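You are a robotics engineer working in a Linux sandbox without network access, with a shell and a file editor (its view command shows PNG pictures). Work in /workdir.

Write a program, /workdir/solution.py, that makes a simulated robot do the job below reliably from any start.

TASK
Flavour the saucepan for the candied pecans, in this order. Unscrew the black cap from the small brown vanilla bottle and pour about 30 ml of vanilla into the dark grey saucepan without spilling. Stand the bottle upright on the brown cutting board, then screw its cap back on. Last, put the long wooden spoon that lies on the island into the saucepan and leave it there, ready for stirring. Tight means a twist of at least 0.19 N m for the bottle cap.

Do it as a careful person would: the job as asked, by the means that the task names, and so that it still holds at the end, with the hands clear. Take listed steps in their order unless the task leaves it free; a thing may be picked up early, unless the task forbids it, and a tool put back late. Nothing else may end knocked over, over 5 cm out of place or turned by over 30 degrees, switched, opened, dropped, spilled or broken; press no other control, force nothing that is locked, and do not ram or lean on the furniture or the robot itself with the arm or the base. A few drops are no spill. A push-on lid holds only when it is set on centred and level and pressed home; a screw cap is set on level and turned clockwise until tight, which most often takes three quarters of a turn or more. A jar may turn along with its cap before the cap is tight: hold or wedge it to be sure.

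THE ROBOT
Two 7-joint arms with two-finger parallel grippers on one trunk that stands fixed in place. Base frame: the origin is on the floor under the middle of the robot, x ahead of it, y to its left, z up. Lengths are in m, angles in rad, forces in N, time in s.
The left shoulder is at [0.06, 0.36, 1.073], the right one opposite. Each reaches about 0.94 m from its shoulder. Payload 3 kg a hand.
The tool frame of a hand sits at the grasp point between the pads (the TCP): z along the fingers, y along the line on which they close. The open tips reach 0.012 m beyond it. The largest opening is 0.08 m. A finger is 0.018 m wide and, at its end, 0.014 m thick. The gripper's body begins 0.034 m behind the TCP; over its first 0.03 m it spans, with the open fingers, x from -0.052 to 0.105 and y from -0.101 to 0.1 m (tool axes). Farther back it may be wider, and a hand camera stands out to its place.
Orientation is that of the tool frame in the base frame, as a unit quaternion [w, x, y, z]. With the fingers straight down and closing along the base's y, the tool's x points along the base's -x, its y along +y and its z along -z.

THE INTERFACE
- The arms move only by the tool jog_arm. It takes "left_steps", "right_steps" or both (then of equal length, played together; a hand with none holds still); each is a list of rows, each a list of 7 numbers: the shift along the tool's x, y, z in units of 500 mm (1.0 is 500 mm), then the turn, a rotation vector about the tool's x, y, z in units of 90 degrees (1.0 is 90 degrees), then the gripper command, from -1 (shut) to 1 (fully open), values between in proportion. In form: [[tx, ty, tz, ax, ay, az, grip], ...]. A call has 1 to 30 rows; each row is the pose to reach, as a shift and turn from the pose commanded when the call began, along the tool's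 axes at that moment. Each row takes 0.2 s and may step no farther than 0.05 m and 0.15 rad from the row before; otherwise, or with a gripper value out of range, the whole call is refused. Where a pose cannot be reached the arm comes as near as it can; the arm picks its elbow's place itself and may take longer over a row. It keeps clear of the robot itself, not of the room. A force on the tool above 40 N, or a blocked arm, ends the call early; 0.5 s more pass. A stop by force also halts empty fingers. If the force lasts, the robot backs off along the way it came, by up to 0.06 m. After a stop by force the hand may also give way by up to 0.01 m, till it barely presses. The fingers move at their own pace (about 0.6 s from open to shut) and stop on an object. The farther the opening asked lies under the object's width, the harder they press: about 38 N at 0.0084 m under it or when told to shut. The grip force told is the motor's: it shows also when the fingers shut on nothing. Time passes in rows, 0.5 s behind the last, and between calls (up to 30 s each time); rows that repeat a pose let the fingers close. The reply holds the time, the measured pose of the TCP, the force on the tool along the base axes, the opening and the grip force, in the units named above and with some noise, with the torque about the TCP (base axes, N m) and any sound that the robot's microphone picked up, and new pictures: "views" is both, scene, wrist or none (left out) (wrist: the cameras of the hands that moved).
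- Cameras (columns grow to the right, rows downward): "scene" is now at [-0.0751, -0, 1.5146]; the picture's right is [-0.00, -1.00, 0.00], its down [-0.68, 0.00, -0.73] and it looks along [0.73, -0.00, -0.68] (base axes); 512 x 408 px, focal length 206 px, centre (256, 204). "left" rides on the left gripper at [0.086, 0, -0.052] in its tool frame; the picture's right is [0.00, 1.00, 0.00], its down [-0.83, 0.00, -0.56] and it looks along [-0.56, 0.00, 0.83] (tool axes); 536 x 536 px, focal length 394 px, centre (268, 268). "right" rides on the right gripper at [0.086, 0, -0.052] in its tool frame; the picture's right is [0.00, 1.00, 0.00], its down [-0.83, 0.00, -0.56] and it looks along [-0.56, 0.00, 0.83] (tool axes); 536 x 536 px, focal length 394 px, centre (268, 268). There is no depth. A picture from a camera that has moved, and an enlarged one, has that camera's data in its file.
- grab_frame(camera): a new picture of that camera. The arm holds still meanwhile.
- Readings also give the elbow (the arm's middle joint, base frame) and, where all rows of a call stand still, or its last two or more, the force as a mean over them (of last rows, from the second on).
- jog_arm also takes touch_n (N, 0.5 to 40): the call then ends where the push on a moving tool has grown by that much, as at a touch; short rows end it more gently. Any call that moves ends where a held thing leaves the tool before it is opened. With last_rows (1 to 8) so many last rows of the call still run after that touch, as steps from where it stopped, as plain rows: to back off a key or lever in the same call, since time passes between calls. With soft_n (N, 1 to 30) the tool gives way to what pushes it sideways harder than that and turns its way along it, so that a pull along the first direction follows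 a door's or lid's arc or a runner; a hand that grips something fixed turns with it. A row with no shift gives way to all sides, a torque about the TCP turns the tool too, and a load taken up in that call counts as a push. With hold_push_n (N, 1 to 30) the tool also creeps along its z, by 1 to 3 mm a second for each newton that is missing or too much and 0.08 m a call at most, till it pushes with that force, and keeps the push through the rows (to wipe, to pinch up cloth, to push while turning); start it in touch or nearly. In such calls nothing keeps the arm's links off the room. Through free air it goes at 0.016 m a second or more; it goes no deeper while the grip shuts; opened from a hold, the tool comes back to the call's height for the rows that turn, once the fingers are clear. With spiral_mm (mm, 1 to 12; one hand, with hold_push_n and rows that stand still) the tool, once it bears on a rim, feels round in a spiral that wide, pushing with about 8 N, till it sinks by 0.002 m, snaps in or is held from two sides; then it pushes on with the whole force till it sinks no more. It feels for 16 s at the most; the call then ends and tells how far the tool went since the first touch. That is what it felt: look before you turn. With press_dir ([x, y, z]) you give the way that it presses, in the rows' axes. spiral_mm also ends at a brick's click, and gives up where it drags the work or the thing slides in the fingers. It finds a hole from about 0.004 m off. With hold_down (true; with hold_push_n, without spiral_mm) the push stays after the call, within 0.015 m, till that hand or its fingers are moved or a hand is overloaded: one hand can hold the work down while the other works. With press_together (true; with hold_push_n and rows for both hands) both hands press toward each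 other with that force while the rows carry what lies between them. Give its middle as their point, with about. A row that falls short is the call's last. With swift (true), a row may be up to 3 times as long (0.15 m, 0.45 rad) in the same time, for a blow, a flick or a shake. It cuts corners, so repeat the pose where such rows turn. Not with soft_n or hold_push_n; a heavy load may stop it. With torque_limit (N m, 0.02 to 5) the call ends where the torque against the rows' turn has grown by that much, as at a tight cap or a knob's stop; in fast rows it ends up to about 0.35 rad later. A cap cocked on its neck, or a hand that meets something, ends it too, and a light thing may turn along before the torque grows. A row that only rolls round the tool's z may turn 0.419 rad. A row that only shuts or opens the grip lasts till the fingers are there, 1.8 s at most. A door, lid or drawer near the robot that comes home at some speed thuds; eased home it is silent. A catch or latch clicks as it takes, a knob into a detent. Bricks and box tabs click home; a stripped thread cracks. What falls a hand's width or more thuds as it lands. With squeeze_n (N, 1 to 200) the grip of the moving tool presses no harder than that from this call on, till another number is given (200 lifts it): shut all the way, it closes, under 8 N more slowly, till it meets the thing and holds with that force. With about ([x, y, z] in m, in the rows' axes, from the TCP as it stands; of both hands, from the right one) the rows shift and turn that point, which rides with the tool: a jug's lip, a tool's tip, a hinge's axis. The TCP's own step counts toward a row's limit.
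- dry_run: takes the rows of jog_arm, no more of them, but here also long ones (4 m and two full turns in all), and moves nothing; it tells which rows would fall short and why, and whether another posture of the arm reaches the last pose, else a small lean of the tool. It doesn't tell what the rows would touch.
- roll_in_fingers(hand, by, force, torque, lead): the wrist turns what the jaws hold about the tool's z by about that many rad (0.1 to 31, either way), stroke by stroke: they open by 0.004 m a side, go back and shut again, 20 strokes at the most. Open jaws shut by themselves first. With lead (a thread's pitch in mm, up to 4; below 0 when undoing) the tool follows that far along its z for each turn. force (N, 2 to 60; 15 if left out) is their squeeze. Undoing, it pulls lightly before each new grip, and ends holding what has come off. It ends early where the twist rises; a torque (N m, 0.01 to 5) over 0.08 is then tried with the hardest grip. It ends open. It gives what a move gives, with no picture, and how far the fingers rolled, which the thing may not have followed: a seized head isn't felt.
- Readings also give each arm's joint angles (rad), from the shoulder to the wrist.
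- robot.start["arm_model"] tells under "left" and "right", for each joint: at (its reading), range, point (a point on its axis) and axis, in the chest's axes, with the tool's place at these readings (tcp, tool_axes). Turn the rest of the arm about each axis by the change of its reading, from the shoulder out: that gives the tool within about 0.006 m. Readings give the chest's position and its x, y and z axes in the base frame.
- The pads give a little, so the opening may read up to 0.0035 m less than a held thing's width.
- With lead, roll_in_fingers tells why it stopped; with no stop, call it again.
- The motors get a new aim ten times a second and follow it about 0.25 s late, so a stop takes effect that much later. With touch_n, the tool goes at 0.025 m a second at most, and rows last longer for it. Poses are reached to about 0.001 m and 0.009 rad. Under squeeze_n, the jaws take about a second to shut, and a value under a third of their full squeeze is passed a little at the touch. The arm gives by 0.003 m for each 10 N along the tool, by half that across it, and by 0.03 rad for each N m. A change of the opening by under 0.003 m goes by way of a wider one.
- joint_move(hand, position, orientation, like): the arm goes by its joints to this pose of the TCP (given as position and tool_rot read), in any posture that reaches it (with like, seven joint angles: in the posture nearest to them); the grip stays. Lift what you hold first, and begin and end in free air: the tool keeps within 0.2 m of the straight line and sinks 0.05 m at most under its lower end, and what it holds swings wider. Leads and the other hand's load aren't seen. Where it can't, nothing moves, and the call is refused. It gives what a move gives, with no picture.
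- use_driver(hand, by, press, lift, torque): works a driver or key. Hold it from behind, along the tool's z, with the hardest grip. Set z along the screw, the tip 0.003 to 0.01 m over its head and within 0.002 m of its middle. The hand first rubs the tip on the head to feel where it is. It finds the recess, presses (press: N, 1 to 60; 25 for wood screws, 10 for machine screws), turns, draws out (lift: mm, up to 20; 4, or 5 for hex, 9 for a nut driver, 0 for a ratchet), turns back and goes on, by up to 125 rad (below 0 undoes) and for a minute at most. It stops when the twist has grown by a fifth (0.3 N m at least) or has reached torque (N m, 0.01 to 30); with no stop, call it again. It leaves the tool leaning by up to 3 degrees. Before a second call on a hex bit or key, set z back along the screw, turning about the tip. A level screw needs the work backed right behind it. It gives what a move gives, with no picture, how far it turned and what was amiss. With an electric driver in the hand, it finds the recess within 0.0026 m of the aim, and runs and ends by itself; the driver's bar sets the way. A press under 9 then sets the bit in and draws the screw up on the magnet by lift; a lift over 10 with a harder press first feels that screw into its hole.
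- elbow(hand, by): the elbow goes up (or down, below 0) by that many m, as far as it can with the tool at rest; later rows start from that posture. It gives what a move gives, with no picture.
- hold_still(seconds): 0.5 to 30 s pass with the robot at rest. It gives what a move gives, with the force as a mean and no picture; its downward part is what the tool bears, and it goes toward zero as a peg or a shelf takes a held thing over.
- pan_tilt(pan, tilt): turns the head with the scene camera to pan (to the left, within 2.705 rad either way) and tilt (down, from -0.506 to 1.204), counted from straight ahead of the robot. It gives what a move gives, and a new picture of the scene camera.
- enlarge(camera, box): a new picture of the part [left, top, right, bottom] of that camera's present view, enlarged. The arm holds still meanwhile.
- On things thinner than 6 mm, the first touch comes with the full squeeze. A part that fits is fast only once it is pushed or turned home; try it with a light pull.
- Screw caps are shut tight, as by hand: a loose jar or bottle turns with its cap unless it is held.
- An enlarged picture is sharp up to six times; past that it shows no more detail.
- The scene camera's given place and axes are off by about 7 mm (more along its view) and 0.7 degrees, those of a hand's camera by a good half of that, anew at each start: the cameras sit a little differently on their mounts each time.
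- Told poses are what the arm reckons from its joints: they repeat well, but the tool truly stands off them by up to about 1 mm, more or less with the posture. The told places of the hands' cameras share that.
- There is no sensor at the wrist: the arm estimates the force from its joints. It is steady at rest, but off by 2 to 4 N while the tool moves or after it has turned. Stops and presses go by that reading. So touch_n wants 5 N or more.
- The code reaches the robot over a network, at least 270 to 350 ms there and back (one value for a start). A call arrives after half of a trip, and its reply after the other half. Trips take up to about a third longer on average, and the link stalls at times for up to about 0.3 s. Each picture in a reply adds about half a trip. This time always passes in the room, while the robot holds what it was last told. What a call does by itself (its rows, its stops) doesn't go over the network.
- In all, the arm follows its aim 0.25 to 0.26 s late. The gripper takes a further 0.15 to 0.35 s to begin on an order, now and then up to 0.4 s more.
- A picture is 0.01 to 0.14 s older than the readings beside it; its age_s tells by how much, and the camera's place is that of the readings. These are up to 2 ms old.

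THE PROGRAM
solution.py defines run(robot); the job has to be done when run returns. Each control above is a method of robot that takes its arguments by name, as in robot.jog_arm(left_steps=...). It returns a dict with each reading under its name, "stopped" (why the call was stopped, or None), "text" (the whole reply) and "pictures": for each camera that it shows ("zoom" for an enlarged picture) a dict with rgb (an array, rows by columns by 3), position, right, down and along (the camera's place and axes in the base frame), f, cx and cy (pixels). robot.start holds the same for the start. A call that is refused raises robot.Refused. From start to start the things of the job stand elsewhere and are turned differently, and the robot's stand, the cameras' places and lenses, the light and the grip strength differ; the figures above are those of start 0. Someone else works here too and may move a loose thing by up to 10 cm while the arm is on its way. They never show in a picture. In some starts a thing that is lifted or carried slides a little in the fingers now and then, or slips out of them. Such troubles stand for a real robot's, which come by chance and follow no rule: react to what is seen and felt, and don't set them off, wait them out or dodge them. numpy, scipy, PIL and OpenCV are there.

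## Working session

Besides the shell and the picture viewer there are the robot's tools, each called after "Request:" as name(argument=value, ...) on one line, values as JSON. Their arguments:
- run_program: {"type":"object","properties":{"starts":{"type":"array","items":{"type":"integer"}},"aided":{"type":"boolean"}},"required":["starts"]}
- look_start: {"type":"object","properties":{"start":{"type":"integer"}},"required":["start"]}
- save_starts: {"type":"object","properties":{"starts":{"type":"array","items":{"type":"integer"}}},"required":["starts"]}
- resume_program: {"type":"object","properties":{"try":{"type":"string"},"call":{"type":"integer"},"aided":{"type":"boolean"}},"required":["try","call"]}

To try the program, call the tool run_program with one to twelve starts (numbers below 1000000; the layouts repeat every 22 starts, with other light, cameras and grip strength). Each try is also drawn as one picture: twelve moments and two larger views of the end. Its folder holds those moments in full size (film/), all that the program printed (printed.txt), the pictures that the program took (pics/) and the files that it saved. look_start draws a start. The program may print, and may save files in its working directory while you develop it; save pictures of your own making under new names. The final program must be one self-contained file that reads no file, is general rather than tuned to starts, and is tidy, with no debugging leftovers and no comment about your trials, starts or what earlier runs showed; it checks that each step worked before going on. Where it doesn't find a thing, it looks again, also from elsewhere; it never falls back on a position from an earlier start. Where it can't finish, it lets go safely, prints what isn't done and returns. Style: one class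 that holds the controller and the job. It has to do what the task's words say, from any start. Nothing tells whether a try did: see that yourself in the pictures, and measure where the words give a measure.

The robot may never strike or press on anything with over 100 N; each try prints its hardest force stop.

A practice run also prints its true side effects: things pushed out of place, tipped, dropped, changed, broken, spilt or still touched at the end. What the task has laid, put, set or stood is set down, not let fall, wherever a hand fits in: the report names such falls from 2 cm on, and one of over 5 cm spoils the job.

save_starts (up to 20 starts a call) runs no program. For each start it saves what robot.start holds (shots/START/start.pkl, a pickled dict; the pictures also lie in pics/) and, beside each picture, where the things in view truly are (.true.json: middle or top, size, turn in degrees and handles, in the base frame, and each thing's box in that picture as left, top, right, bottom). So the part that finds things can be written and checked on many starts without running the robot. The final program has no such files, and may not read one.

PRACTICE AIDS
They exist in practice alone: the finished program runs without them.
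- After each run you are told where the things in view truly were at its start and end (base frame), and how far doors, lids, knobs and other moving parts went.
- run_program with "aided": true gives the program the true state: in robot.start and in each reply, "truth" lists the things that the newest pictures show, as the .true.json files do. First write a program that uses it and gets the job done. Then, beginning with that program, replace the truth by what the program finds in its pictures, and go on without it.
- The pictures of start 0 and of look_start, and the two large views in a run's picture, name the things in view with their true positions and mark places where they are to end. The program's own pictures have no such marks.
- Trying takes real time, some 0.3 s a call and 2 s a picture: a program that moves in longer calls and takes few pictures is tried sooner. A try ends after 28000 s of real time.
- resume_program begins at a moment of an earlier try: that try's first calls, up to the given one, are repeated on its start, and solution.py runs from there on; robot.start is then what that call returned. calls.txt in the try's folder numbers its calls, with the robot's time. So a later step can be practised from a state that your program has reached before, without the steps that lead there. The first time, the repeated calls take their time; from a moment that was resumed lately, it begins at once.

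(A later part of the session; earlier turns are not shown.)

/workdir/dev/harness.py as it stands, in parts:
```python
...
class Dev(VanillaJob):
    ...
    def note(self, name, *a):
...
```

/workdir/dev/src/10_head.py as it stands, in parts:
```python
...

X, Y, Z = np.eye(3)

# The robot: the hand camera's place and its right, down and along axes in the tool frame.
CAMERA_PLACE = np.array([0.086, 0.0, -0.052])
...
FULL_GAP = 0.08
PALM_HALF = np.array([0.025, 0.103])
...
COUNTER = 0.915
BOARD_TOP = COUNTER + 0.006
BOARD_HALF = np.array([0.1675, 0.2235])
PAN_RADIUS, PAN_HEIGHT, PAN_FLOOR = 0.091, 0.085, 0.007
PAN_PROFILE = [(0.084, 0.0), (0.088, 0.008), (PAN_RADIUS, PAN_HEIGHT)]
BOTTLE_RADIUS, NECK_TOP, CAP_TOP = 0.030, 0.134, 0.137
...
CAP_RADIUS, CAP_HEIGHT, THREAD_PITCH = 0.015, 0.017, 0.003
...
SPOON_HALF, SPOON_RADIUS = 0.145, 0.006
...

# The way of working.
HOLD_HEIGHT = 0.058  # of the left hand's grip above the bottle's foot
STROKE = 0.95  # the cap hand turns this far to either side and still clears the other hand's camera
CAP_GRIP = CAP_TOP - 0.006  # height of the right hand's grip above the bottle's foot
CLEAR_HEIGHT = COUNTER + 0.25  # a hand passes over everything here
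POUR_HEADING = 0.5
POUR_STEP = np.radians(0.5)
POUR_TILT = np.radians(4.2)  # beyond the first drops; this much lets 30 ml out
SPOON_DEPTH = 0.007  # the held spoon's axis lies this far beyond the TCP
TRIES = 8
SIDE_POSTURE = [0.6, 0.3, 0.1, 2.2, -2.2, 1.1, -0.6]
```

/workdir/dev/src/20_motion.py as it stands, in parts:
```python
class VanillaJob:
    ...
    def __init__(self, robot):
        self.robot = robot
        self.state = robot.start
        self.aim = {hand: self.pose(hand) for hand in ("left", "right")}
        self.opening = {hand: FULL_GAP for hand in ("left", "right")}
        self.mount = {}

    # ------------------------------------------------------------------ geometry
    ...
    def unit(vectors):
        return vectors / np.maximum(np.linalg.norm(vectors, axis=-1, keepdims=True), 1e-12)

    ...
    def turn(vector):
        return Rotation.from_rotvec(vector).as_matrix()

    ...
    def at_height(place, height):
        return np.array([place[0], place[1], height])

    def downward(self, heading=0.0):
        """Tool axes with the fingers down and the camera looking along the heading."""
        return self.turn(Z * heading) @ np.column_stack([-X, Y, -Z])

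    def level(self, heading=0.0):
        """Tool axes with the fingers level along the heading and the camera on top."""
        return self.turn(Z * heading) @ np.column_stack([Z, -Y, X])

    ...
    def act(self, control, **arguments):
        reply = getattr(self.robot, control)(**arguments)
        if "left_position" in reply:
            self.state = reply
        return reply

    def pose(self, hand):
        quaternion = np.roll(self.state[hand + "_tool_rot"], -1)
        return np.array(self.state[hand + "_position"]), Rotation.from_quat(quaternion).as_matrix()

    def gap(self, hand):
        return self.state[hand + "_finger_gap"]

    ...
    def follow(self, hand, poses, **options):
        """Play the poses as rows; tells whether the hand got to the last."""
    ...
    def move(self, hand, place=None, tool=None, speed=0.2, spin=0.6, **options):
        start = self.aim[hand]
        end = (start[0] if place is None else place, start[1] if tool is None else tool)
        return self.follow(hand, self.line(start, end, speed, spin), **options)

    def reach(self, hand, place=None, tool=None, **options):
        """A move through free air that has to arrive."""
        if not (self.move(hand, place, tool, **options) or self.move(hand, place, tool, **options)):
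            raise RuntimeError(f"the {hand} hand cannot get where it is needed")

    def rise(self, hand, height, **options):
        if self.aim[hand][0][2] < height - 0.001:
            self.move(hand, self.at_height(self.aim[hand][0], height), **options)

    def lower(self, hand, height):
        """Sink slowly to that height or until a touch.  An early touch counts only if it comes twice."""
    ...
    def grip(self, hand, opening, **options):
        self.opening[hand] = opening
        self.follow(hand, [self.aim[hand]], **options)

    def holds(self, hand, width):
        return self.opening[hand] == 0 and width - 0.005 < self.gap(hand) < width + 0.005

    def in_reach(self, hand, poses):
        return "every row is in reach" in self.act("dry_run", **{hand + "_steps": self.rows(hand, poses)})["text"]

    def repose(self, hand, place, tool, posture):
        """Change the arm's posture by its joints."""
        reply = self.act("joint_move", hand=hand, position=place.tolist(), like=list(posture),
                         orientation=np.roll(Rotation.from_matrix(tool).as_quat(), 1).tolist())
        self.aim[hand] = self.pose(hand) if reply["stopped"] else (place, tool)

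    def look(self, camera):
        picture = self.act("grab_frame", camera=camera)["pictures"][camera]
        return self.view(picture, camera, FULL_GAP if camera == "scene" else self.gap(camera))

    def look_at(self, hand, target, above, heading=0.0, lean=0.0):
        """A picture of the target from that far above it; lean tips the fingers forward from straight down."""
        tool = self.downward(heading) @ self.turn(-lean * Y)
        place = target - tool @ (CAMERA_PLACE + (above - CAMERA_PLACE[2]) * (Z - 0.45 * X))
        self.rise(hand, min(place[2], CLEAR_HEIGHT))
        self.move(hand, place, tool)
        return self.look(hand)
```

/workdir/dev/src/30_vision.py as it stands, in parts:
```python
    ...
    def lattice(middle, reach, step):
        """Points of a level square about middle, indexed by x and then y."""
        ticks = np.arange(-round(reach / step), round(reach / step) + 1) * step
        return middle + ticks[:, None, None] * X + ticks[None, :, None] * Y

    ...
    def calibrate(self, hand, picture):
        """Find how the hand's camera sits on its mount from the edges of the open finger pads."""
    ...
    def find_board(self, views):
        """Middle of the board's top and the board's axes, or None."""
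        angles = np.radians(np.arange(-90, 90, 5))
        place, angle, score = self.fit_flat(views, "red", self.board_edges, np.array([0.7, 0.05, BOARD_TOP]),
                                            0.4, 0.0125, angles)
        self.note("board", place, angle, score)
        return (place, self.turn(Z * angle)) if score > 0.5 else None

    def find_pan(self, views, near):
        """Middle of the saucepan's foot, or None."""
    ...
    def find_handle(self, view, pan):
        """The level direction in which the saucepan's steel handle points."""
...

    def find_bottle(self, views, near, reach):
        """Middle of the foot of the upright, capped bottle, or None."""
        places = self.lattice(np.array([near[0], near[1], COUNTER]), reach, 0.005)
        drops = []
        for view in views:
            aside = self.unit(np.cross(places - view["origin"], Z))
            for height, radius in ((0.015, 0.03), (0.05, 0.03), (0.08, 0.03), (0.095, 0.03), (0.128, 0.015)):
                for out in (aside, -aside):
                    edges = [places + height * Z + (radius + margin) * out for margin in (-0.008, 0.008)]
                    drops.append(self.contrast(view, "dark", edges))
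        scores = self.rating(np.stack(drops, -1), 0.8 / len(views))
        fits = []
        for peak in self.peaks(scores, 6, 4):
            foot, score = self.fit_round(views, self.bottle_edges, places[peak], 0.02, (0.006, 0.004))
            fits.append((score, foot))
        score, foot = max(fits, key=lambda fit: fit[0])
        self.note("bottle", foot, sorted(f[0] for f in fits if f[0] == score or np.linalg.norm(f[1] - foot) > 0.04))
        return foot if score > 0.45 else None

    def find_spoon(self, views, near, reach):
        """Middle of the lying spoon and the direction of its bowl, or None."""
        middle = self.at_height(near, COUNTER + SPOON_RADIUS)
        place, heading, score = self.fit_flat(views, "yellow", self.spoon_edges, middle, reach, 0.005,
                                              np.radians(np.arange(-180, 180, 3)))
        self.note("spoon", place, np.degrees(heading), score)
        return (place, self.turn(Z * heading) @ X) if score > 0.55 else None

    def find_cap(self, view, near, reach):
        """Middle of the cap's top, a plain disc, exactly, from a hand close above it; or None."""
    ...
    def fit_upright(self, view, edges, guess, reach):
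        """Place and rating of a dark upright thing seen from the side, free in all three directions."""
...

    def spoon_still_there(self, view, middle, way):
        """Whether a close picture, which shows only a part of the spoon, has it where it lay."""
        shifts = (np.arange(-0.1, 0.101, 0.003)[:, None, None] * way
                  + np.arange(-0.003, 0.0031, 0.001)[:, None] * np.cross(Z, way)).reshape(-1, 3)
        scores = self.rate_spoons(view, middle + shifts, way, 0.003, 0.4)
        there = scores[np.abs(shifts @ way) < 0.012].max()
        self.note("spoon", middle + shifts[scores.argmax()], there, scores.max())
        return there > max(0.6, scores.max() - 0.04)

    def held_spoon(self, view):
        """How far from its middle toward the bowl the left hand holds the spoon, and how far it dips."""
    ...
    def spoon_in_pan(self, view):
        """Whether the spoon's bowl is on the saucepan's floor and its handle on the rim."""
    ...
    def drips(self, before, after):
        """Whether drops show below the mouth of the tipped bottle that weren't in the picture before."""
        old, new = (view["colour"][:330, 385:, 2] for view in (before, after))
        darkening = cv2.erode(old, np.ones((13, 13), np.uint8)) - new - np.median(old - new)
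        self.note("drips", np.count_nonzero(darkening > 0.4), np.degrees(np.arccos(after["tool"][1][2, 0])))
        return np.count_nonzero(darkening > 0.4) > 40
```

```bash
cd /workdir/dev; cat ../runs/016*/dev.txt | grep '# pan' | sed 's/.*\] \[//; s/\]//; s/ERR.*//' | awk '{print $(NF-1), $NF}' | sort -k2 -n | head -6 | tr '\n' '|'; echo; cat ../runs/016*/dev.txt | grep -E '# (handle|board)' | awk '{printf "%s ", ($2=="handle")?$3:$NF}'; echo
cat > src/40_job.py <<'E'

    # ------------------------------------------------------------------ looking round

    def seek(self, name, hand, near, finder):
        """What the finder sees about the place; the hand looks from other sides until it sees it."""
        for above, heading in ((0.40, 0.0), (0.45, 0.6), (0.45, -0.6), (0.55, 0.0)):
            found = finder(self.look_at(hand, self.at_height(near, COUNTER), above, heading, 0.15))
            if found is not None:
                return found
        raise RuntimeError(f"the {name} is nowhere to be seen")

    def survey(self):
        pictures = self.robot.start["pictures"]
        for hand in HANDS:
            self.calibrate(hand, pictures[hand])
            for heading in (0.4, -0.4, 0.0):
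                if hand not in self.mount:
                    self.move(hand, self.aim[hand][0] - 0.03 * Z, self.downward(heading))
                    self.calibrate(hand, self.act("grab_frame", camera=hand)["pictures"][hand])
            self.mount.setdefault(hand, np.zeros(4))
        self.note("mount", self.mount)
        views = [self.view(picture, camera) for camera, picture in pictures.items()]
        board = self.find_board(views)
        near = WITHIN_REACH if board is None else board[0]
        self.board, self.pan, self.handle = self.seek("saucepan on its board", "left", near, self.find_workplace)
        self.bottle = self.find_bottle(views, WITHIN_REACH - 0.15 * Y, 0.4)
        self.spot = self.choose_spot()
        self.note("spot", self.spot - self.board[0])

    def pan_moved(self):
        """Look at the saucepan from the side with the right hand; tells whether it stands elsewhere now."""
        seen = self.find_pan([self.look_at("right", self.pan + 0.06 * Z, 0.42, 1.0, 0.45)], self.pan)
        if seen is None:
            seen = self.seek("saucepan", "right", self.pan - 0.2 * Y, lambda view: self.find_pan([view], self.pan))
        moved = np.linalg.norm(seen - self.pan) > 0.01
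        if moved:
            self.pan = seen
        return moved

    def room(self, places):
        """Level distance of the places from the saucepan and its handle."""
        spine = self.pan + np.linspace(0, PAN_HANDLE, 16)[:, None] * self.handle
        radii = np.append(PAN_RADIUS, np.full(15, 0.012))
        return (np.linalg.norm((places[..., None, :] - spine)[..., :2], axis=-1) - radii).min(-1)

    def choose_spot(self):
        """A place near the board's front right corner with room for the bottle and the hand that holds it."""
        middle, axes = self.board
        wish = middle - 0.10 * X - 0.13 * Y
        places = self.lattice(wish, 0.35, 0.01).reshape(-1, 3)
        places = places[(np.abs((places - middle) @ axes)[:, :2] < BOARD_HALF - 0.055).all(1)]
        outline = np.array([0.04 * X, 0.055 * Y, -0.055 * Y, -0.034 * X + 0.1 * Y, -0.034 * X - 0.1 * Y])
        room = np.minimum(self.room(places[:, None] + outline).min(1), 0.03)
        return places[np.argmax(room - 0.1 * np.linalg.norm(places - wish, axis=1))]

    def way_round(self, start, goal):
        """A place between start and goal by which the bottle passes the saucepan's handle."""
        middle = (start + goal) / 2
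        places = self.lattice(middle, 0.12, 0.01).reshape(-1, 3)
        ways = np.concatenate([np.linspace(start, places, 10)[2:], np.linspace(places, goal, 10)])
        room = np.minimum(self.room(ways).min(0), BOTTLE_RADIUS + 0.02)
        return places[np.argmax(room - 0.05 * np.linalg.norm(places - middle, axis=1))]

    # ------------------------------------------------------------------ opening the bottle

    def pick_bottle(self):
        """Grip the cap from above, following it if it is moved; tells whether the hand has it."""
        self.opening["right"] = 0.06
        top = self.bottle + CAP_TOP * Z
        view = self.look_at("right", top, 0.10)
        for attempt in range(TRIES):
            top = self.find_cap(view, top, 0.15)
            if top is None:
                return False
            if attempt and np.linalg.norm((top - self.aim["right"][0])[:2]) < 0.004:
                grasp = self.at_height(top, self.bottle[2] + CAP_GRIP)
                self.havens["right"] = (grasp, self.downward())
                if self.move("right", grasp, self.downward(), speed=0.05):
                    self.grip("right", 0)
                return self.holds("right", 2 * CAP_RADIUS)
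            self.reach("right", top + 0.035 * Z, self.downward())
            view = self.look("right")
        return False

    def carry_bottle(self):
        """Take the bottle to its spot, low and slowly so that a fall leaves it upright; tells whether it came."""
        start, goal = (self.at_height(place, BOARD_TOP + CAP_GRIP + 0.02) for place in (self.aim["right"][0], self.spot))
        for place in (start, self.way_round(start, goal), goal):
            if not (self.move("right", place, self.downward(), speed=0.035) and self.holds("right", 2 * CAP_RADIUS)):
                return False
        self.havens["right"] = (self.spot + CAP_GRIP * Z, self.downward())
        self.lower("right", BOARD_TOP + CAP_GRIP - 0.001)
        return self.holds("right", 2 * CAP_RADIUS)

    def seek_bottle(self, near):
        foot = self.seek("bottle", "right", near, lambda view: self.find_bottle([view], near, 0.4))
        middle, axes = self.board
        return self.at_height(foot, BOARD_TOP if (np.abs((foot - middle) @ axes)[:2] < BOARD_HALF).all() else COUNTER)

    def fetch_bottle(self):
        """Bring the bottle onto the board, where the left hand takes hold of its body."""
        grasp = self.spot + HOLD_HEIGHT * Z
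        waiting = grasp + [-0.12, 0.15, 0.03]
        self.repose("left", self.at_height(waiting, CLEAR_HEIGHT), self.level(), SIDE_POSTURE)
        self.reach("left", waiting, self.level())
        if self.bottle is None:
            self.bottle = self.seek_bottle(self.spot - 0.2 * Y)
        for _ in range(TRIES):
            if self.pick_bottle() and self.carry_bottle():
                break
            if self.holds("right", 2 * CAP_RADIUS):
                self.lower("right", COUNTER + CAP_GRIP)
            self.grip("right", 0.06)
            self.bottle = self.seek_bottle(self.aim["right"][0])
        else:
            raise RuntimeError("the bottle does not stay in the hand")
        self.reach("left", grasp - 0.07 * X + 0.02 * Z, self.level())
        self.reach("left", grasp, self.level(), speed=0.06)
        self.havens["left"] = (grasp, self.level())
        self.grip("left", 0)
        self.check_hold("left", "bottle", 2 * BOTTLE_RADIUS)

    def neck(self):
        """Where the left camera sees the top of the open neck of the upright bottle in its hand."""
        for _ in range(3):
            view = self.look("left")
            guess = view["tool"][0] + (NECK_TOP - HOLD_HEIGHT) * Z
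            top, score = self.fit_upright(view, self.neck_edges, guess, 0.008)
            self.note("neck", top, score, top - guess)
            if score > 0.7:
                return top
        raise RuntimeError("the open bottle is not seen upright in the hand")

    def unscrew_cap(self):
        """Turn the cap stroke by stroke until it lifts off."""
        grasp = self.spot + CAP_GRIP * Z
        for stroke in range(1, TRIES + 1):
            self.grip("right", 0.042)
            self.reach("right", grasp, self.downward(-STROKE), spin=1.8)
            self.grip("right", 0)
            self.check_hold("right", "cap", 2 * CAP_RADIUS)
            turns = stroke * STROKE / np.pi
            grasp = self.spot + (CAP_GRIP + THREAD_PITCH * turns) * Z
            self.move("right", grasp, self.downward(STROKE), spin=0.7)
            if turns > 0.75:
                lifted = self.move("right", grasp + 0.016 * Z, self.downward(STROKE), speed=0.016, touch_n=12)
                if lifted and self.holds("right", 2 * CAP_RADIUS):
                    break
                self.move("right", grasp, self.downward(STROKE), speed=0.016)
        else:
            raise RuntimeError("the cap does not come off")
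        self.havens["right"] = (self.at_height(self.spot - 0.08 * X - 0.14 * Y, COUNTER + 0.012), self.downward())
        self.reach("right", grasp + 0.04 * Z, speed=0.1)
        self.cap_seat = grasp - self.neck()

    # ------------------------------------------------------------------ pouring

    def pour(self):
        """Bring the bottle beside the saucepan's middle, so that its mouth tips over it, and pour."""
        upright = self.level(POUR_HEADING)
        self.pan_moved()
        height = self.pan[2] + PAN_HEIGHT + PALM_HALF[1] + 0.018
        self.rise("left", height - 0.02, speed=0.08)
        for _ in range(TRIES):
            self.check_hold("left", "bottle", 2 * BOTTLE_RADIUS)
            self.reach("left", self.at_height(self.pan - 0.085 * upright[:, 1], height), upright, speed=0.1)
            if not self.pan_moved():
                break
        else:
            raise RuntimeError("the saucepan does not stay in place")
        self.neck()
        try:
            self.tip(upright)
        finally:
            self.reach("left", tool=upright, spin=0.35)

    def tip(self, upright):
        """Tip the bottle in small steps until it drips, and on by the angle that holds the measure."""
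        place = self.aim["left"][0]
        self.reach("left", place, upright @ self.turn(POUR_FROM * Z), spin=0.3)
        view, onset, wet = self.look("left"), None, []
        for angle in np.arange(POUR_FROM + POUR_STEP, POUR_LIMIT, POUR_STEP):
            if not self.follow("left", [(place, upright @ self.turn(angle * Z))], views="wrist"):
                raise RuntimeError("the hand was stopped while pouring")
            before, view = view, self.view(self.state["pictures"]["left"], "left", self.gap("left"))
            wet.append(self.drips(before, view))
            tilts = [np.arccos(seen["tool"][1][2, 0]) for seen in (before, view)]
            if onset is None and wet[-1]:
                onset, wet = np.mean(tilts), [True]
            elif wet == [True, False, False]:  # a lone speck, not the stream's beginning
                onset = None
            if onset is not None and tilts[1] > onset + POUR_TILT - POUR_STEP / 2:
                self.note("poured", np.degrees(onset), np.degrees(tilts[1]), np.degrees(angle))
                self.act("hold_still", seconds=POUR_DRAIN)
                return
        raise RuntimeError("no vanilla is seen to flow")

    # ------------------------------------------------------------------ shutting the bottle

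    def release_bottle(self):
        """Open in two stages, so that a pad that clings doesn't drag the bottle along."""
        self.grip("left", 2 * BOTTLE_RADIUS + 0.005)
        self.grip("left", FULL_GAP)

    def stand_bottle(self):
        """Set the bottle down, let it settle on its foot and hold it again for the cap."""
        grasp = self.spot + HOLD_HEIGHT * Z
        self.reach("left", self.at_height(grasp, self.aim["left"][0][2] - 0.02), self.level(), speed=0.1)
        self.reach("left", grasp + 0.025 * Z, self.level(), speed=0.08)
        self.lower("left", grasp[2] - 0.001)
        self.release_bottle()
        self.reach("left", grasp, self.level())
        self.grip("left", 0)
        self.check_hold("left", "bottle", 2 * BOTTLE_RADIUS)

    def seat_cap(self):
        """Set the cap level onto the neck, feeling for it if it lands on the neck's edge."""
        for _ in range(3):
            seat = self.neck() + self.cap_seat
            self.reach("right", seat + 0.05 * Z, self.downward(STROKE))
            self.reach("right", seat + 0.018 * Z, speed=0.08)
            self.check_hold("right", "cap", 2 * CAP_RADIUS)
            self.lower("right", seat[2] - 0.002)
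            if self.pose("right")[0][2] > seat[2] + 0.003:
                self.follow("right", [self.aim["right"]] * 3, hold_push_n=8, spiral_mm=5)
                self.aim["right"] = self.pose("right")
            self.note("seat", self.pose("right")[0] - seat)
            if self.pose("right")[0][2] < seat[2] + 0.006:
                return
            self.rise("right", seat[2] + 0.05, speed=0.05)
        raise RuntimeError("the cap does not go onto the neck")

    def tighten_cap(self):
        """Turn the cap clockwise; tells whether it came up tight after a fair part of a turn, not cocked."""
        axis, rolled = self.aim["right"][0], 0.0
        for _ in range(TRIES):
            reply = self.act("roll_in_fingers", hand="right", by=2 * STROKE, force=38, torque=CAP_TWIST,
                             lead=1000 * THREAD_PITCH)
            self.aim["right"], self.opening["right"] = self.pose("right"), 0.045
            rolled += abs(reply["fingers rolled"])
            if "torque asked for" in reply["text"]:
                self.note("tight", rolled)
                return rolled > np.pi
            self.move("right", self.at_height(axis, self.aim["right"][0][2]), self.downward(STROKE), spin=0.7)
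        return False

    def screw_cap(self):
        for attempt in range(3):
            if attempt:
                self.unscrew_cap()
            self.seat_cap()
            self.havens["right"] = self.aim["right"]
            if self.tighten_cap():
                break
        else:
            raise RuntimeError("the cap does not tighten")
        top = self.spot + CAP_TOP * Z
        self.rise("right", top[2] + 0.06, speed=0.1)
        self.release_bottle()
        self.reach("left", self.aim["left"][0] - 0.07 * X + 0.02 * Z, self.level(), speed=0.06)
        self.reach("left", self.at_height(self.spot - 0.11 * X + 0.12 * Y, CLEAR_HEIGHT), self.level())
        if self.find_cap(self.look("right"), top, 0.03) is None and self.seek_bottle(self.spot)[2] < BOARD_TOP:
            raise RuntimeError("the bottle does not stand on the board")

    # ------------------------------------------------------------------ the spoon

    def palm_room(self, place, way):
        """Gap between a hand that grips the lying spoon there and the saucepan or the bottle."""
        gaps = []
        for middle, radius in ((self.pan, PAN_RADIUS), (self.spot, BOTTLE_RADIUS)):
            offsets = np.abs([(middle - place) @ way, (middle - place) @ np.cross(Z, way)])
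            gaps.append(np.linalg.norm(np.maximum(offsets - PALM_HALF, 0)) - radius)
        return min(gaps)

    def spoon_grasp(self, middle, way):
        """How far from its middle toward the bowl the spoon is best gripped, and the hand's pose there."""
        offset = max(np.arange(-0.125, 0.051, 0.005),
                     key=lambda along: min(self.palm_room(middle + along * way, way), 0.012) - 0.01 * abs(along + 0.01))
        return offset, middle + offset * way, self.downward(np.arctan2(way[1], way[0]))

    def pick_spoon(self):
        """Lift the spoon, following it if it is moved; how far from its middle it is held, or None."""
        near = self.board[0] - 0.15 * X
        spoon = self.seek("spoon", "left", near, lambda view: self.find_spoon([view], near, 0.35))
        self.opening["left"] = 0.035
        offset, grasp, tool = self.spoon_grasp(*spoon)
        for above in (0.2, 0.09, 0.09, 0.09):
            self.reach("left", grasp + above * Z, tool)
            spoon = self.find_spoon([self.look("left")], spoon[0], 0.15)
            if spoon is None:
                return None
            offset, grasp, tool = self.spoon_grasp(*spoon)
            if above < 0.1 and np.linalg.norm((grasp - self.aim["left"][0])[:2]) < 0.012:
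                break
        else:
            return None
        self.note("offset", offset, self.palm_room(grasp, spoon[1]))
        if not (self.move("left", grasp + 0.03 * Z, tool, speed=0.06) and self.spoon_lies(self.look("left"), *spoon)):
            return None
        self.lower("left", grasp[2] + 0.003)
        self.havens["left"] = (self.at_height(grasp, self.pose("left")[0][2] + 0.001), tool)
        self.move("left", *self.havens["left"])
        self.grip("left", 0)
        if self.holds("left", 2 * SPOON_RADIUS):
            self.rise("left", BOARD_TOP + CAP_TOP + 0.025, speed=0.08)
        return offset if self.holds("left", 2 * SPOON_RADIUS) else None

    def spoon_rest(self, heading, offset, dip=0.0):
        """The hand's pose when the spoon's tip is on the saucepan's floor and its handle just over the rim."""
        length = SPOON_HALF - offset
        slope = max(0.5, np.arcsin(min(0.055 / length, 0.8)))
        tip = self.pan + self.turn(Z * heading) @ [0.068, 0, PAN_FLOOR + 0.004]
        spoon, tool = (self.downward(heading) @ self.turn(angle * Y) for angle in (slope, slope - dip))
        return tip + length * spoon[:, 0] - SPOON_DEPTH * tool[:, 2], tool

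    def spoon_heading(self, offset):
        """The nearest heading for the spoon that is in reach and clear of the pan's handle and the bottle."""
        way = -self.aim["left"][1][:, 0]
        held = np.arctan2(way[1], way[0])
        for heading in sorted(np.radians(np.arange(-150, 151, 15)), key=lambda angle: abs(angle - held)):
            out = self.turn(Z * heading) @ -X
            place, tool = self.spoon_rest(heading, offset)
            if (out @ self.handle < 0.25 and out @ self.unit(self.spot - self.pan) < 0.6
                    and self.in_reach("left", [(place + SPOON_HOVER * Z, tool), (place, tool)])):
                return heading
        raise RuntimeError("the saucepan is out of reach")

    def place_spoon(self, offset):
        """Lean the spoon into the saucepan, unless it leaves the hand on the way."""
        heading, dip = self.spoon_heading(offset), 0.0
        self.note("heading", np.degrees(heading))
        for _ in range(3):
            place, tool = self.spoon_rest(heading, offset, dip)
            self.reach("left", place + SPOON_HOVER * Z, tool, speed=0.12)
            if not self.holds("left", 2 * SPOON_RADIUS):
                return
            hold = self.held_spoon(self.look("right"))
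            if hold is not None and (abs(hold[0] - offset) > 0.025 or abs(hold[1] - dip) > 0.15):
                offset, dip = hold
            elif not self.pan_moved():
                break
        self.move("left", place + 0.025 * Z, tool, speed=0.06)
        self.lower("left", place[2] - 0.002)
        self.note("rest", self.pose("left")[0] - place)
        self.grip("left", 0.02)
        self.grip("left", 0.04)
        self.move("left", self.aim["left"][0] - 0.05 * tool[:, 2], tool, speed=0.06)

    def add_spoon(self):
        self.pan_moved()
        aside = self.at_height(self.pan - 0.2 * X + 0.08 * Y, CLEAR_HEIGHT + 0.12)
        self.repose("left", aside, self.downward(), self.robot.start["left_joint angles"])
        for _ in range(TRIES):
            offset = self.pick_spoon()
            if offset is not None:
                self.place_spoon(offset)
                self.move("left", aside, self.downward())
                if self.spoon_in_pan(self.look("right")) or self.spoon_in_pan(self.look("left")):
                    return
            self.grip("left", 0.035)
        raise RuntimeError("the spoon does not stay in the hand")

    # ------------------------------------------------------------------ the whole job

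    def let_go(self, hand):
        """Set down what the hand still holds, where it is safe, and take the hand away."""
        if self.opening[hand] == 0 and self.gap(hand) > 0.004:
            place, tool = self.havens[hand]
            if np.linalg.norm(place - self.aim[hand][0]) > 0.01:
                self.move(hand, self.at_height(place, max(self.aim[hand][0][2], place[2] + 0.02)), tool, speed=0.06)
                self.move(hand, place + 0.02 * Z, tool, speed=0.06)
                self.lower(hand, place[2])
            self.grip(hand, min(self.gap(hand) + 0.025, FULL_GAP))
        if self.aim[hand][0][2] < CLEAR_HEIGHT:
            self.move(hand, self.aim[hand][0] - 0.07 * self.aim[hand][1][:, 2] + 0.02 * Z, speed=0.06)
        self.rise(hand, CLEAR_HEIGHT)

    def run(self):
        steps = [("finding the things", self.survey),
                 ("fetching the bottle", self.fetch_bottle),
                 ("unscrewing the cap", self.unscrew_cap),
                 ("pouring the vanilla", self.pour),
                 ("standing the bottle on the board", self.stand_bottle),
                 ("screwing the cap on", self.screw_cap),
                 ("putting the spoon into the saucepan", self.add_spoon)]
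        for index, (_, step) in enumerate(steps):
            try:
                self.note("STEP", step.__name__)
                step()
            except (RuntimeError, self.robot.Refused) as trouble:
                print(f"Stopped: {trouble}. Not done: {', '.join(name for name, _ in steps[index:])}.")
                break
        for hand in ("right", "left"):
            try:
                self.let_go(hand)
            except self.robot.Refused as trouble:
                print(f"The {hand} hand is not clear: {trouble}")
E
python3 - <<'E'
p='/workdir/dev/src/30_vision.py'; s=open(p).read()
s=s.replace("spoon_still_there","spoon_lies")
s=s.replace('''self.board_edges, np.array([0.7, 0.05, BOARD_TOP]),
                                            0.4, 0.0125, angles)''','self.board_edges, WITHIN_REACH, 0.4, 0.0125, angles)')
s=s.replace('''    def find_bottle(self''','''    def find_workplace(self, view):
        """The board, the saucepan on it and the direction of its handle; or None."""
        board = self.find_board([view])
        pan = None if board is None else self.find_pan([view], board[0])
        return None if pan is None else (board, pan, self.find_handle(view, pan))

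    def find_bottle(self''')
open(p,'w').write(s)
p='/workdir/dev/src/20_motion.py'; s=open(p).read()
s=s.replace('''        self.aim = {hand: self.pose(hand) for hand in ("left", "right")}
        self.opening = {hand: FULL_GAP for hand in ("left", "right")}
        self.mount = {}
''','''        self.aim = {hand: self.pose(hand) for hand in HANDS}  # the commanded poses
        self.opening = {hand: FULL_GAP for hand in HANDS}  # the commanded gaps
        self.mount = {}  # how each hand's camera sits off its told place
        self.havens = {}  # the pose in which each hand can safely set its load down
        self.board = self.pan = self.handle = self.bottle = None
        self.spot = None  # where the bottle is worked on and left
        self.cap_seat = None  # from the seen neck to the hand that holds the loose cap on it
''')
s=s.replace('''    def in_reach(self''','''    def check_hold(self, hand, name, width):
        if not self.holds(hand, width):
            raise RuntimeError(f"the {name} is not in the {hand} hand")

    def in_reach(self''')
open(p,'w').write(s)
p='/workdir/dev/src/10_head.py'; s=open(p).read()
i=s.index("# The way of working.")
s=s[:i]+'''# The way of working.
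TRIES = 8
CLEAR_HEIGHT = COUNTER + 0.25  # a hand passes over everything here
HOLD_HEIGHT = 0.058  # of the left hand's grip above the bottle's foot
CAP_GRIP = CAP_TOP - 0.006  # of the right hand's grip above the bottle's foot
SIDE_POSTURE = [0.6, 0.3, 0.1, 2.2, -2.2, 1.1, -0.6]  # of the left arm with its fingers level
STROKE = 0.95  # the cap hand turns this far to either side and still clears the other hand's camera
CAP_TWIST = 0.38  # N m, twice what counts as tight
POUR_HEADING = 0.5
POUR_FROM, POUR_STEP, POUR_LIMIT = np.radians([68.0, 0.5, 100.0])
POUR_TILT = np.radians(4.3)  # beyond the first drops, this much lets 30 ml out of the bottle
POUR_DRAIN = 12.0  # s for the stream to die away
SPOON_DEPTH = 0.007  # the held spoon's axis lies this far beyond the TCP
SPOON_HOVER = 0.12  # it arrives this far above its place in the saucepan
'''
s=s.replace("X, Y, Z = np.eye(3)\n",'X, Y, Z = np.eye(3)\nHANDS = ("left", "right")\n')
s=s.replace("PAN_RADIUS, PAN_HEIGHT, PAN_FLOOR = 0.091, 0.085, 0.007","WITHIN_REACH = np.array([0.65, 0.0, BOARD_TOP])  # the middle of the part of the counter that the arms reach\nPAN_RADIUS, PAN_HEIGHT, PAN_FLOOR, PAN_HANDLE = 0.091, 0.085, 0.007, 0.27")
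open(p,'w').write(s)
E
cat > x1.py <<'E'
class T(Dev):
    """Pours beside the pan, so that the report measures the amount."""
    def pour(self):
        upright = self.level(POUR_HEADING)
        self.pan_moved()
        height = self.pan[2] + PAN_HEIGHT + PALM_HALF[1] + 0.018
        self.rise("left", height - 0.02, speed=0.08)
        self.reach("left", self.at_height(self.pan - 0.085 * upright[:, 1] + 0.17 * Y - 0.05 * X, height), upright, speed=0.1)
        self.neck()
        self.tip(upright)
        self.note("final", np.degrees(np.arccos(self.look("left")["tool"][1][2, 0])))
        self.reach("left", tool=upright, spin=0.35)
        raise RuntimeError("measuring")
JOB = T
E
./build x1.py
```

```text
0.6443 0.5079|0.6261 0.5146|0.6877 0.5352|0.5766 0.5389|0.6413 0.5427|0.6512 0.5454|
0.7425 0.8784 -72.0 0.7957 0.8471 -72.0 0.6547 0.836 -80.0 0.5842 0.8465 -80.0 0.7151 0.8378 -72.0 0.7802 0.8561 -80.0 0.6901 0.8417 -72.0 0.7135 0.8391 -72.0 0.7227 0.8383 -72.0 0.7013 0.85 -72.0 
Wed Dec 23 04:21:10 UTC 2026
```

Request:
run_program(starts=[8,18,2,4,6,7,9,21], aided=true)

```text
start 8: the program ran to its end; ended at 188 s after 84 calls; force stops 0; side effects: none; picture: runs/020_start8/film.png
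truly, at the start (base frame, m): vanilla bottle middle [0.698, -0.15, 0.982], turned 142.0 degrees; saucepan middle [0.798, 0.139, 0.988], turned -80.0 degrees; cutting board top [0.822, 0.156, 0.921], turned 90.0 degrees; wooden spoon middle [0.593, 0.223, 0.921], turned 88.0 degrees; bottle cap middle [0.698, -0.15, 1.044], turned 142.0 degrees; bag of pecans middle [0.66, -0.365, 0.97]
truly, at the end (base frame, m): vanilla bottle middle [0.721, 0.026, 0.988], turned 144.0 degrees; saucepan middle [0.798, 0.139, 0.988], turned -80.0 degrees; wooden spoon middle [0.593, 0.223, 0.921], turned 88.0 degrees; bottle cap middle [0.652, -0.119, 0.923], turned 20.0 degrees; bag of pecans middle [0.66, -0.365, 0.97]; cutting board middle [0.822, 0.156, 0.918], turned 89.0 degrees; sugar spoon middle [0.906, -0.185, 0.962], turned -88.0 degrees; small green bowl middle [0.906, -0.213, 0.949], turned 90.0 degrees; patterned bowl middle [0.946, 0.089, 0.946], turned 100.0 degrees; teaspoon middle [0.945, 0.135, 0.956], turned -77.0 degrees; island top drawer middle [0.754, -0.07, 0.752], slid to 0.0 (shut 0.0, open 0.39)
truly, parts that move: island top drawer slides from 0 (shut) to 390 (open) mm: 0 at the start, 0 to 0 on the way, 0 at the end
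Stopped: measuring. Not done: pouring the vanilla, standing the bottle on the board, screwing the cap on, putting the spoon into the saucepan.

start 18: the program ran to its end; ended at 188 s after 83 calls; force stops 0; side effects: spilled 9 ml or g; something was spilt; picture: runs/020_start18/film.png
truly, at the start (base frame, m): vanilla bottle middle [0.583, -0.247, 0.982], turned -157.0 degrees; saucepan middle [0.748, 0.039, 0.988], turned -80.0 degrees; cutting board top [0.772, 0.056, 0.921], turned 90.0 degrees; wooden spoon middle [0.545, -0.029, 0.921], turned -100.0 degrees; bottle cap middle [0.583, -0.247, 1.044], turned -157.0 degrees; bag of pecans middle [0.61, -0.465, 0.97]; small green bowl middle [0.856, -0.313, 0.949], turned 90.0 degrees; sugar spoon middle [0.856, -0.285, 0.962], turned -88.0 degrees
truly, at the end (base frame, m): vanilla bottle middle [0.664, -0.076, 0.988], turned -155.0 degrees; saucepan middle [0.748, 0.039, 0.988], turned -80.0 degrees; wooden spoon middle [0.545, -0.029, 0.921], turned -100.0 degrees; bottle cap middle [0.585, -0.214, 0.923], turned 117.0 degrees; bag of pecans middle [0.61, -0.465, 0.97]; cutting board middle [0.772, 0.056, 0.918], turned 89.0 degrees; sugar spoon middle [0.856, -0.285, 0.962], turned -88.0 degrees; small green bowl middle [0.856, -0.313, 0.949], turned 90.0 degrees; patterned bowl middle [0.896, -0.011, 0.946], turned 100.0 degrees; teaspoon middle [0.895, 0.035, 0.956], turned -77.0 degrees; island top drawer middle [0.704, -0.17, 0.752], slid to 0.0 (shut 0.0, open 0.39)
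truly, parts that move: island top drawer slides from 0 (shut) to 390 (open) mm: 0 at the start, 0 to 0 on the way, 0 at the end
Stopped: measuring. Not done: pouring the vanilla, standing the bottle on the board, screwing the cap on, putting the spoon into the saucepan.

start 2: the program ran to its end; ended at 194 s after 83 calls; force stops 0; side effects: spilled 7 ml or g; something was spilt; picture: runs/020_start2/film.png
truly, at the start (base frame, m): vanilla bottle middle [0.637, -0.217, 0.982], turned 120.0 degrees; saucepan middle [0.748, 0.139, 0.988], turned -80.0 degrees; cutting board top [0.772, 0.156, 0.921], turned 90.0 degrees; wooden spoon middle [0.55, 0.18, 0.921], turned 90.0 degrees; bottle cap middle [0.637, -0.217, 1.044], turned 120.0 degrees; bag of pecans middle [0.61, -0.365, 0.97]
truly, at the end (base frame, m): vanilla bottle middle [0.665, 0.028, 0.988], turned 119.0 degrees; saucepan middle [0.748, 0.139, 0.988], turned -80.0 degrees; wooden spoon middle [0.55, 0.18, 0.921], turned 90.0 degrees; bottle cap middle [0.586, -0.112, 0.923], turned 30.0 degrees; bag of pecans middle [0.61, -0.365, 0.97]; cutting board middle [0.772, 0.156, 0.918], turned 89.0 degrees; sugar spoon middle [0.856, -0.185, 0.962], turned -88.0 degrees; small green bowl middle [0.856, -0.213, 0.949], turned 90.0 degrees; patterned bowl middle [0.896, 0.089, 0.946], turned 100.0 degrees; teaspoon middle [0.895, 0.135, 0.956], turned -77.0 degrees; island top drawer middle [0.704, -0.07, 0.752], slid to 0.0 (shut 0.0, open 0.39)
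truly, parts that move: island top drawer slides from 0 (shut) to 390 (open) mm: 0 at the start, 0 to 0 on the way, 0 at the end
Stopped: measuring. Not done: pouring the vanilla, standing the bottle on the board, screwing the cap on, putting the spoon into the saucepan.

start 4: the program ran to its end; ended at 190 s after 83 calls; force stops 0; side effects: spilled 5 ml or g; something was spilt; picture: runs/020_start4/film.png
truly, at the start (base frame, m): vanilla bottle middle [0.598, -0.192, 0.982], turned 84.0 degrees; saucepan middle [0.748, 0.139, 0.988], turned -80.0 degrees; cutting board top [0.772, 0.156, 0.921], turned 90.0 degrees; wooden spoon middle [0.546, 0.205, 0.921], turned -78.0 degrees; bottle cap middle [0.598, -0.192, 1.044], turned 84.0 degrees; bag of pecans middle [0.61, -0.365, 0.97]
truly, at the end (base frame, m): vanilla bottle middle [0.674, 0.025, 0.988], turned 80.0 degrees; saucepan middle [0.748, 0.139, 0.988], turned -80.0 degrees; wooden spoon middle [0.546, 0.205, 0.921], turned -78.0 degrees; bottle cap middle [0.592, -0.116, 0.923], turned -7.0 degrees; bag of pecans middle [0.61, -0.365, 0.97]; cutting board middle [0.772, 0.156, 0.918], turned 89.0 degrees; sugar spoon middle [0.856, -0.185, 0.962], turned -88.0 degrees; small green bowl middle [0.856, -0.213, 0.949], turned 90.0 degrees; patterned bowl middle [0.896, 0.089, 0.946], turned 100.0 degrees; teaspoon middle [0.895, 0.135, 0.956], turned -77.0 degrees; island top drawer middle [0.704, -0.07, 0.752], slid to 0.0 (shut 0.0, open 0.39)
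truly, parts that move: island top drawer slides from 0 (shut) to 390 (open) mm: 0 at the start, 0 to 0 on the way, 0 at the end
Stopped: measuring. Not done: pouring the vanilla, standing the bottle on the board, screwing the cap on, putting the spoon into the saucepan.

start 6: the program ran to its end; ended at 186 s after 83 calls; force stops 0; side effects: something was spilt; picture: runs/020_start6/film.png
truly, at the start (base frame, m): vanilla bottle middle [0.536, -0.238, 0.982], turned 68.0 degrees; saucepan middle [0.748, 0.039, 0.988], turned -80.0 degrees; cutting board top [0.772, 0.056, 0.921], turned 90.0 degrees; wooden spoon middle [0.55, 0.08, 0.921], turned 90.0 degrees; bottle cap middle [0.536, -0.238, 1.044], turned 68.0 degrees; bag of pecans middle [0.61, -0.465, 0.97]
truly, at the end (base frame, m): vanilla bottle middle [0.67, -0.076, 0.988], turned 68.0 degrees; saucepan middle [0.748, 0.039, 0.988], turned -80.0 degrees; wooden spoon middle [0.55, 0.08, 0.921], turned 90.0 degrees; bottle cap middle [0.589, -0.217, 0.923], turned -21.0 degrees; bag of pecans middle [0.61, -0.465, 0.97]; cutting board middle [0.772, 0.056, 0.918], turned 89.0 degrees; sugar spoon middle [0.856, -0.285, 0.962], turned -88.0 degrees; small green bowl middle [0.856, -0.313, 0.949], turned 90.0 degrees; patterned bowl middle [0.896, -0.011, 0.946], turned 100.0 degrees; teaspoon middle [0.895, 0.035, 0.956], turned -77.0 degrees; island top drawer middle [0.704, -0.17, 0.752], slid to 0.0 (shut 0.0, open 0.39)
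truly, parts that move: island top drawer slides from 0 (shut) to 390 (open) mm: 0 at the start, 0 to 0 on the way, 0 at the end
Stopped: measuring. Not done: pouring the vanilla, standing the bottle on the board, screwing the cap on, putting the spoon into the saucepan.

start 7: the program ran to its end; ended at 177 s after 81 calls; force stops 1, the hardest at 50 N; side effects: vanilla/cap tipped; spilled 4 ml or g; something was spilt; picture: runs/020_start7/film.png
truly, at the start (base frame, m): vanilla bottle middle [0.747, -0.241, 0.982], turned 93.0 degrees; saucepan middle [0.798, 0.089, 0.988], turned -80.0 degrees; cutting board top [0.822, 0.106, 0.921], turned 90.0 degrees; wooden spoon middle [0.579, 0.048, 0.921], turned 90.0 degrees; bottle cap middle [0.747, -0.241, 1.044], turned 93.0 degrees; bag of pecans middle [0.66, -0.415, 0.97]
truly, at the end (base frame, m): vanilla bottle middle [0.72, -0.019, 0.988], turned 95.0 degrees; saucepan middle [0.798, 0.089, 0.988], turned -80.0 degrees; cutting board top [0.822, 0.106, 0.921], turned 90.0 degrees; wooden spoon middle [0.579, 0.048, 0.921], turned 90.0 degrees; bottle cap middle [0.82, -0.1, 0.936], turned 56.0 degrees; cutting board middle [0.822, 0.106, 0.918], turned 89.0 degrees; patterned bowl middle [0.946, 0.039, 0.946], turned 100.0 degrees; teaspoon middle [0.945, 0.085, 0.956], turned -77.0 degrees; small green bowl middle [0.906, -0.263, 0.949], turned 90.0 degrees; island top drawer middle [0.754, -0.12, 0.752], slid to 0.0 (shut 0.0, open 0.39)
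truly, parts that move: island top drawer slides from 0 (shut) to 390 (open) mm: 0 at the start, 0 to 0 on the way, 0 at the end
Stopped: measuring. Not done: pouring the vanilla, standing the bottle on the board, screwing the cap on, putting the spoon into the saucepan.

start 9: the program ran to its end; ended at 185 s after 84 calls; force stops 0; side effects: spilled 5 ml or g; something was spilt; picture: runs/020_start9/film.png
truly, at the start (base frame, m): vanilla bottle middle [0.543, -0.182, 0.982], turned 168.0 degrees; saucepan middle [0.548, 0.089, 0.988], turned -80.0 degrees; cutting board top [0.572, 0.106, 0.921], turned 90.0 degrees; wooden spoon middle [0.34, 0.072, 0.921], turned 95.0 degrees; bottle cap middle [0.543, -0.182, 1.044], turned 168.0 degrees; sugar spoon middle [0.656, -0.234, 0.962], turned -88.0 degrees; small green bowl middle [0.656, -0.262, 0.949], turned 90.0 degrees
truly, at the end (base frame, m): vanilla bottle middle [0.469, -0.026, 0.988], turned 168.0 degrees; saucepan middle [0.548, 0.089, 0.988], turned -80.0 degrees; wooden spoon middle [0.34, 0.072, 0.921], turned 95.0 degrees; bottle cap middle [0.39, -0.161, 0.923], turned 80.0 degrees; bag of pecans middle [0.41, -0.415, 0.97]; cutting board middle [0.572, 0.106, 0.918], turned 89.0 degrees; sugar spoon middle [0.656, -0.234, 0.962], turned -88.0 degrees; small green bowl middle [0.656, -0.262, 0.949], turned 90.0 degrees; patterned bowl middle [0.696, 0.039, 0.946], turned 100.0 degrees; teaspoon middle [0.695, 0.086, 0.956], turned -77.0 degrees; island top drawer middle [0.504, -0.12, 0.752], slid to 0.0 (shut 0.0, open 0.39)
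truly, parts that move: island top drawer slides from 0 (shut) to 390 (open) mm: 0 at the start, 0 to 0 on the way, 0 at the end
Stopped: measuring. Not done: pouring the vanilla, standing the bottle on the board, screwing the cap on, putting the spoon into the saucepan.

start 21: the program ran to its end; ended at 118 s after 49 calls; force stops 1, the hardest at 40 N; side effects: none; picture: runs/020_start21/film.png
truly, at the start (base frame, m): vanilla bottle middle [0.62, -0.271, 0.982], turned -128.0 degrees; saucepan middle [0.648, 0.189, 0.988], turned -80.0 degrees; cutting board top [0.672, 0.206, 0.921], turned 90.0 degrees; wooden spoon middle [0.455, 0.182, 0.921], turned -82.0 degrees; bottle cap middle [0.62, -0.271, 1.044], turned -128.0 degrees; bag of pecans middle [0.51, -0.315, 0.97]
truly, at the end (base frame, m): vanilla bottle middle [0.569, 0.079, 0.988], turned -129.0 degrees; saucepan middle [0.648, 0.189, 0.988], turned -80.0 degrees; wooden spoon middle [0.455, 0.182, 0.921], turned -82.0 degrees; bottle cap middle [0.484, -0.07, 0.923], turned 145.0 degrees; bag of pecans middle [0.51, -0.315, 0.97]; sugar spoon middle [0.756, -0.135, 0.962], turned -88.0 degrees; small green bowl middle [0.756, -0.163, 0.949], turned 90.0 degrees; cutting board middle [0.672, 0.206, 0.918], turned 89.0 degrees; patterned bowl middle [0.796, 0.139, 0.946], turned 100.0 degrees; island top drawer middle [0.604, -0.02, 0.752], slid to 0.0 (shut 0.0, open 0.39); teaspoon middle [0.795, 0.185, 0.956], turned -77.0 degrees
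truly, parts that move: island top drawer slides from 0 (shut) to 390 (open) mm: 0 at the start, 0 to 0 on the way, 0 at the end
Stopped: the open bottle is not seen upright in the hand. Not done: pouring the vanilla, standing the bottle on the board, screwing the cap on, putting the spoon into the saucepan.
```

```bash
cd /workdir/dev; ./sum 20 poured final spot
```

```text
020_start2 83 [2]spot [-0.1  -0.13  0.  ] [66]poured 76.7651 81.0808 81.0 [68]final 81.0639 Stopped: measuring. Not done: pouring the vanilla, standing the bottle on the board, screwing the cap on, putting the spoon into the saucepan.
020_start4 83 [2]spot [-0.1  -0.13  0.  ] [66]poured 76.8105 81.0188 81.0 [68]final 81.0145 Stopped: measuring. Not done: pouring the vanilla, standing the bottle on the board, screwing the cap on, putting the spoon into the saucepan.
020_start6 83 [2]spot [-0.1  -0.13  0.  ] [66]poured 76.6158 81.0434 81.0 [68]final 81.0325 Stopped: measuring. Not done: pouring the vanilla, standing the bottle on the board, screwing the cap on, putting the spoon into the saucepan.
020_start7 81 [2]spot [-0.1  -0.13  0.  ] pour[34]short right [ 0.0894  0.0446 -0.1238]  [64]poured 75.8734 80.1749 80.0 [66]final 80.1852 pour[68]short right [0.0695 0.1325 0.0011]  pour[69]short right [0.0695 0.1305 0.232 ]  pour[70]short right [0.0018 0.0013 0.0629]  pour[71]short right [0.0031 0.0023 0.0635]  pour[72]short right [0.0052 0.0025 0.0623]  pour[73]thud pour[74]short right [ 0.0046  0.0044 -0.0606]  pour[76]stopped in row 9 (left hand): the force on the tool passed its limit at 50 N (the readings Stopped: measuring. Not done: pouring the vanilla, standing the bottle on the board, screwing the cap on, putting the spoon into the saucepan.
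020_start8 84 [2]spot [-0.1  -0.13  0.  ] pour[33]short right [-0.0015 -0.0009 -0.0586]  [66]poured 76.8412 81.0104 81.0 [68]final 81.0147 pour[72]SLIP Stopped: measuring. Not done: pouring the vanilla, standing the bottle on the board, screwing the cap on, putting the spoon into the saucepan.
020_start9 84 [2]spot [-0.1  -0.13  0.  ] [67]poured 77.2608 81.4618 81.5 [69]final 81.4418 Stopped: measuring. Not done: pouring the vanilla, standing the bottle on the board, screwing the cap on, putting the spoon into the saucepan.
020_start18 83 [2]spot [-0.1  -0.13  0.  ] [66]poured 76.7665 81.3 81.0 [68]final 81.2809 Stopped: measuring. Not done: pouring the vanilla, standing the bottle on the board, screwing the cap on, putting the spoon into the saucepan.
020_start21 49 [2]spot [-0.1  -0.13  0.  ] pour[36]SLIP pour[45]stopped in row 1 (right hand): the force on the tool passed its limit at 40 N (the reading Stopped: the open bottle is not seen upright in the hand. Not done: pouring the vanilla, standing the bottle on the board, screwing the cap on, putting the spoon into the saucepan.
```

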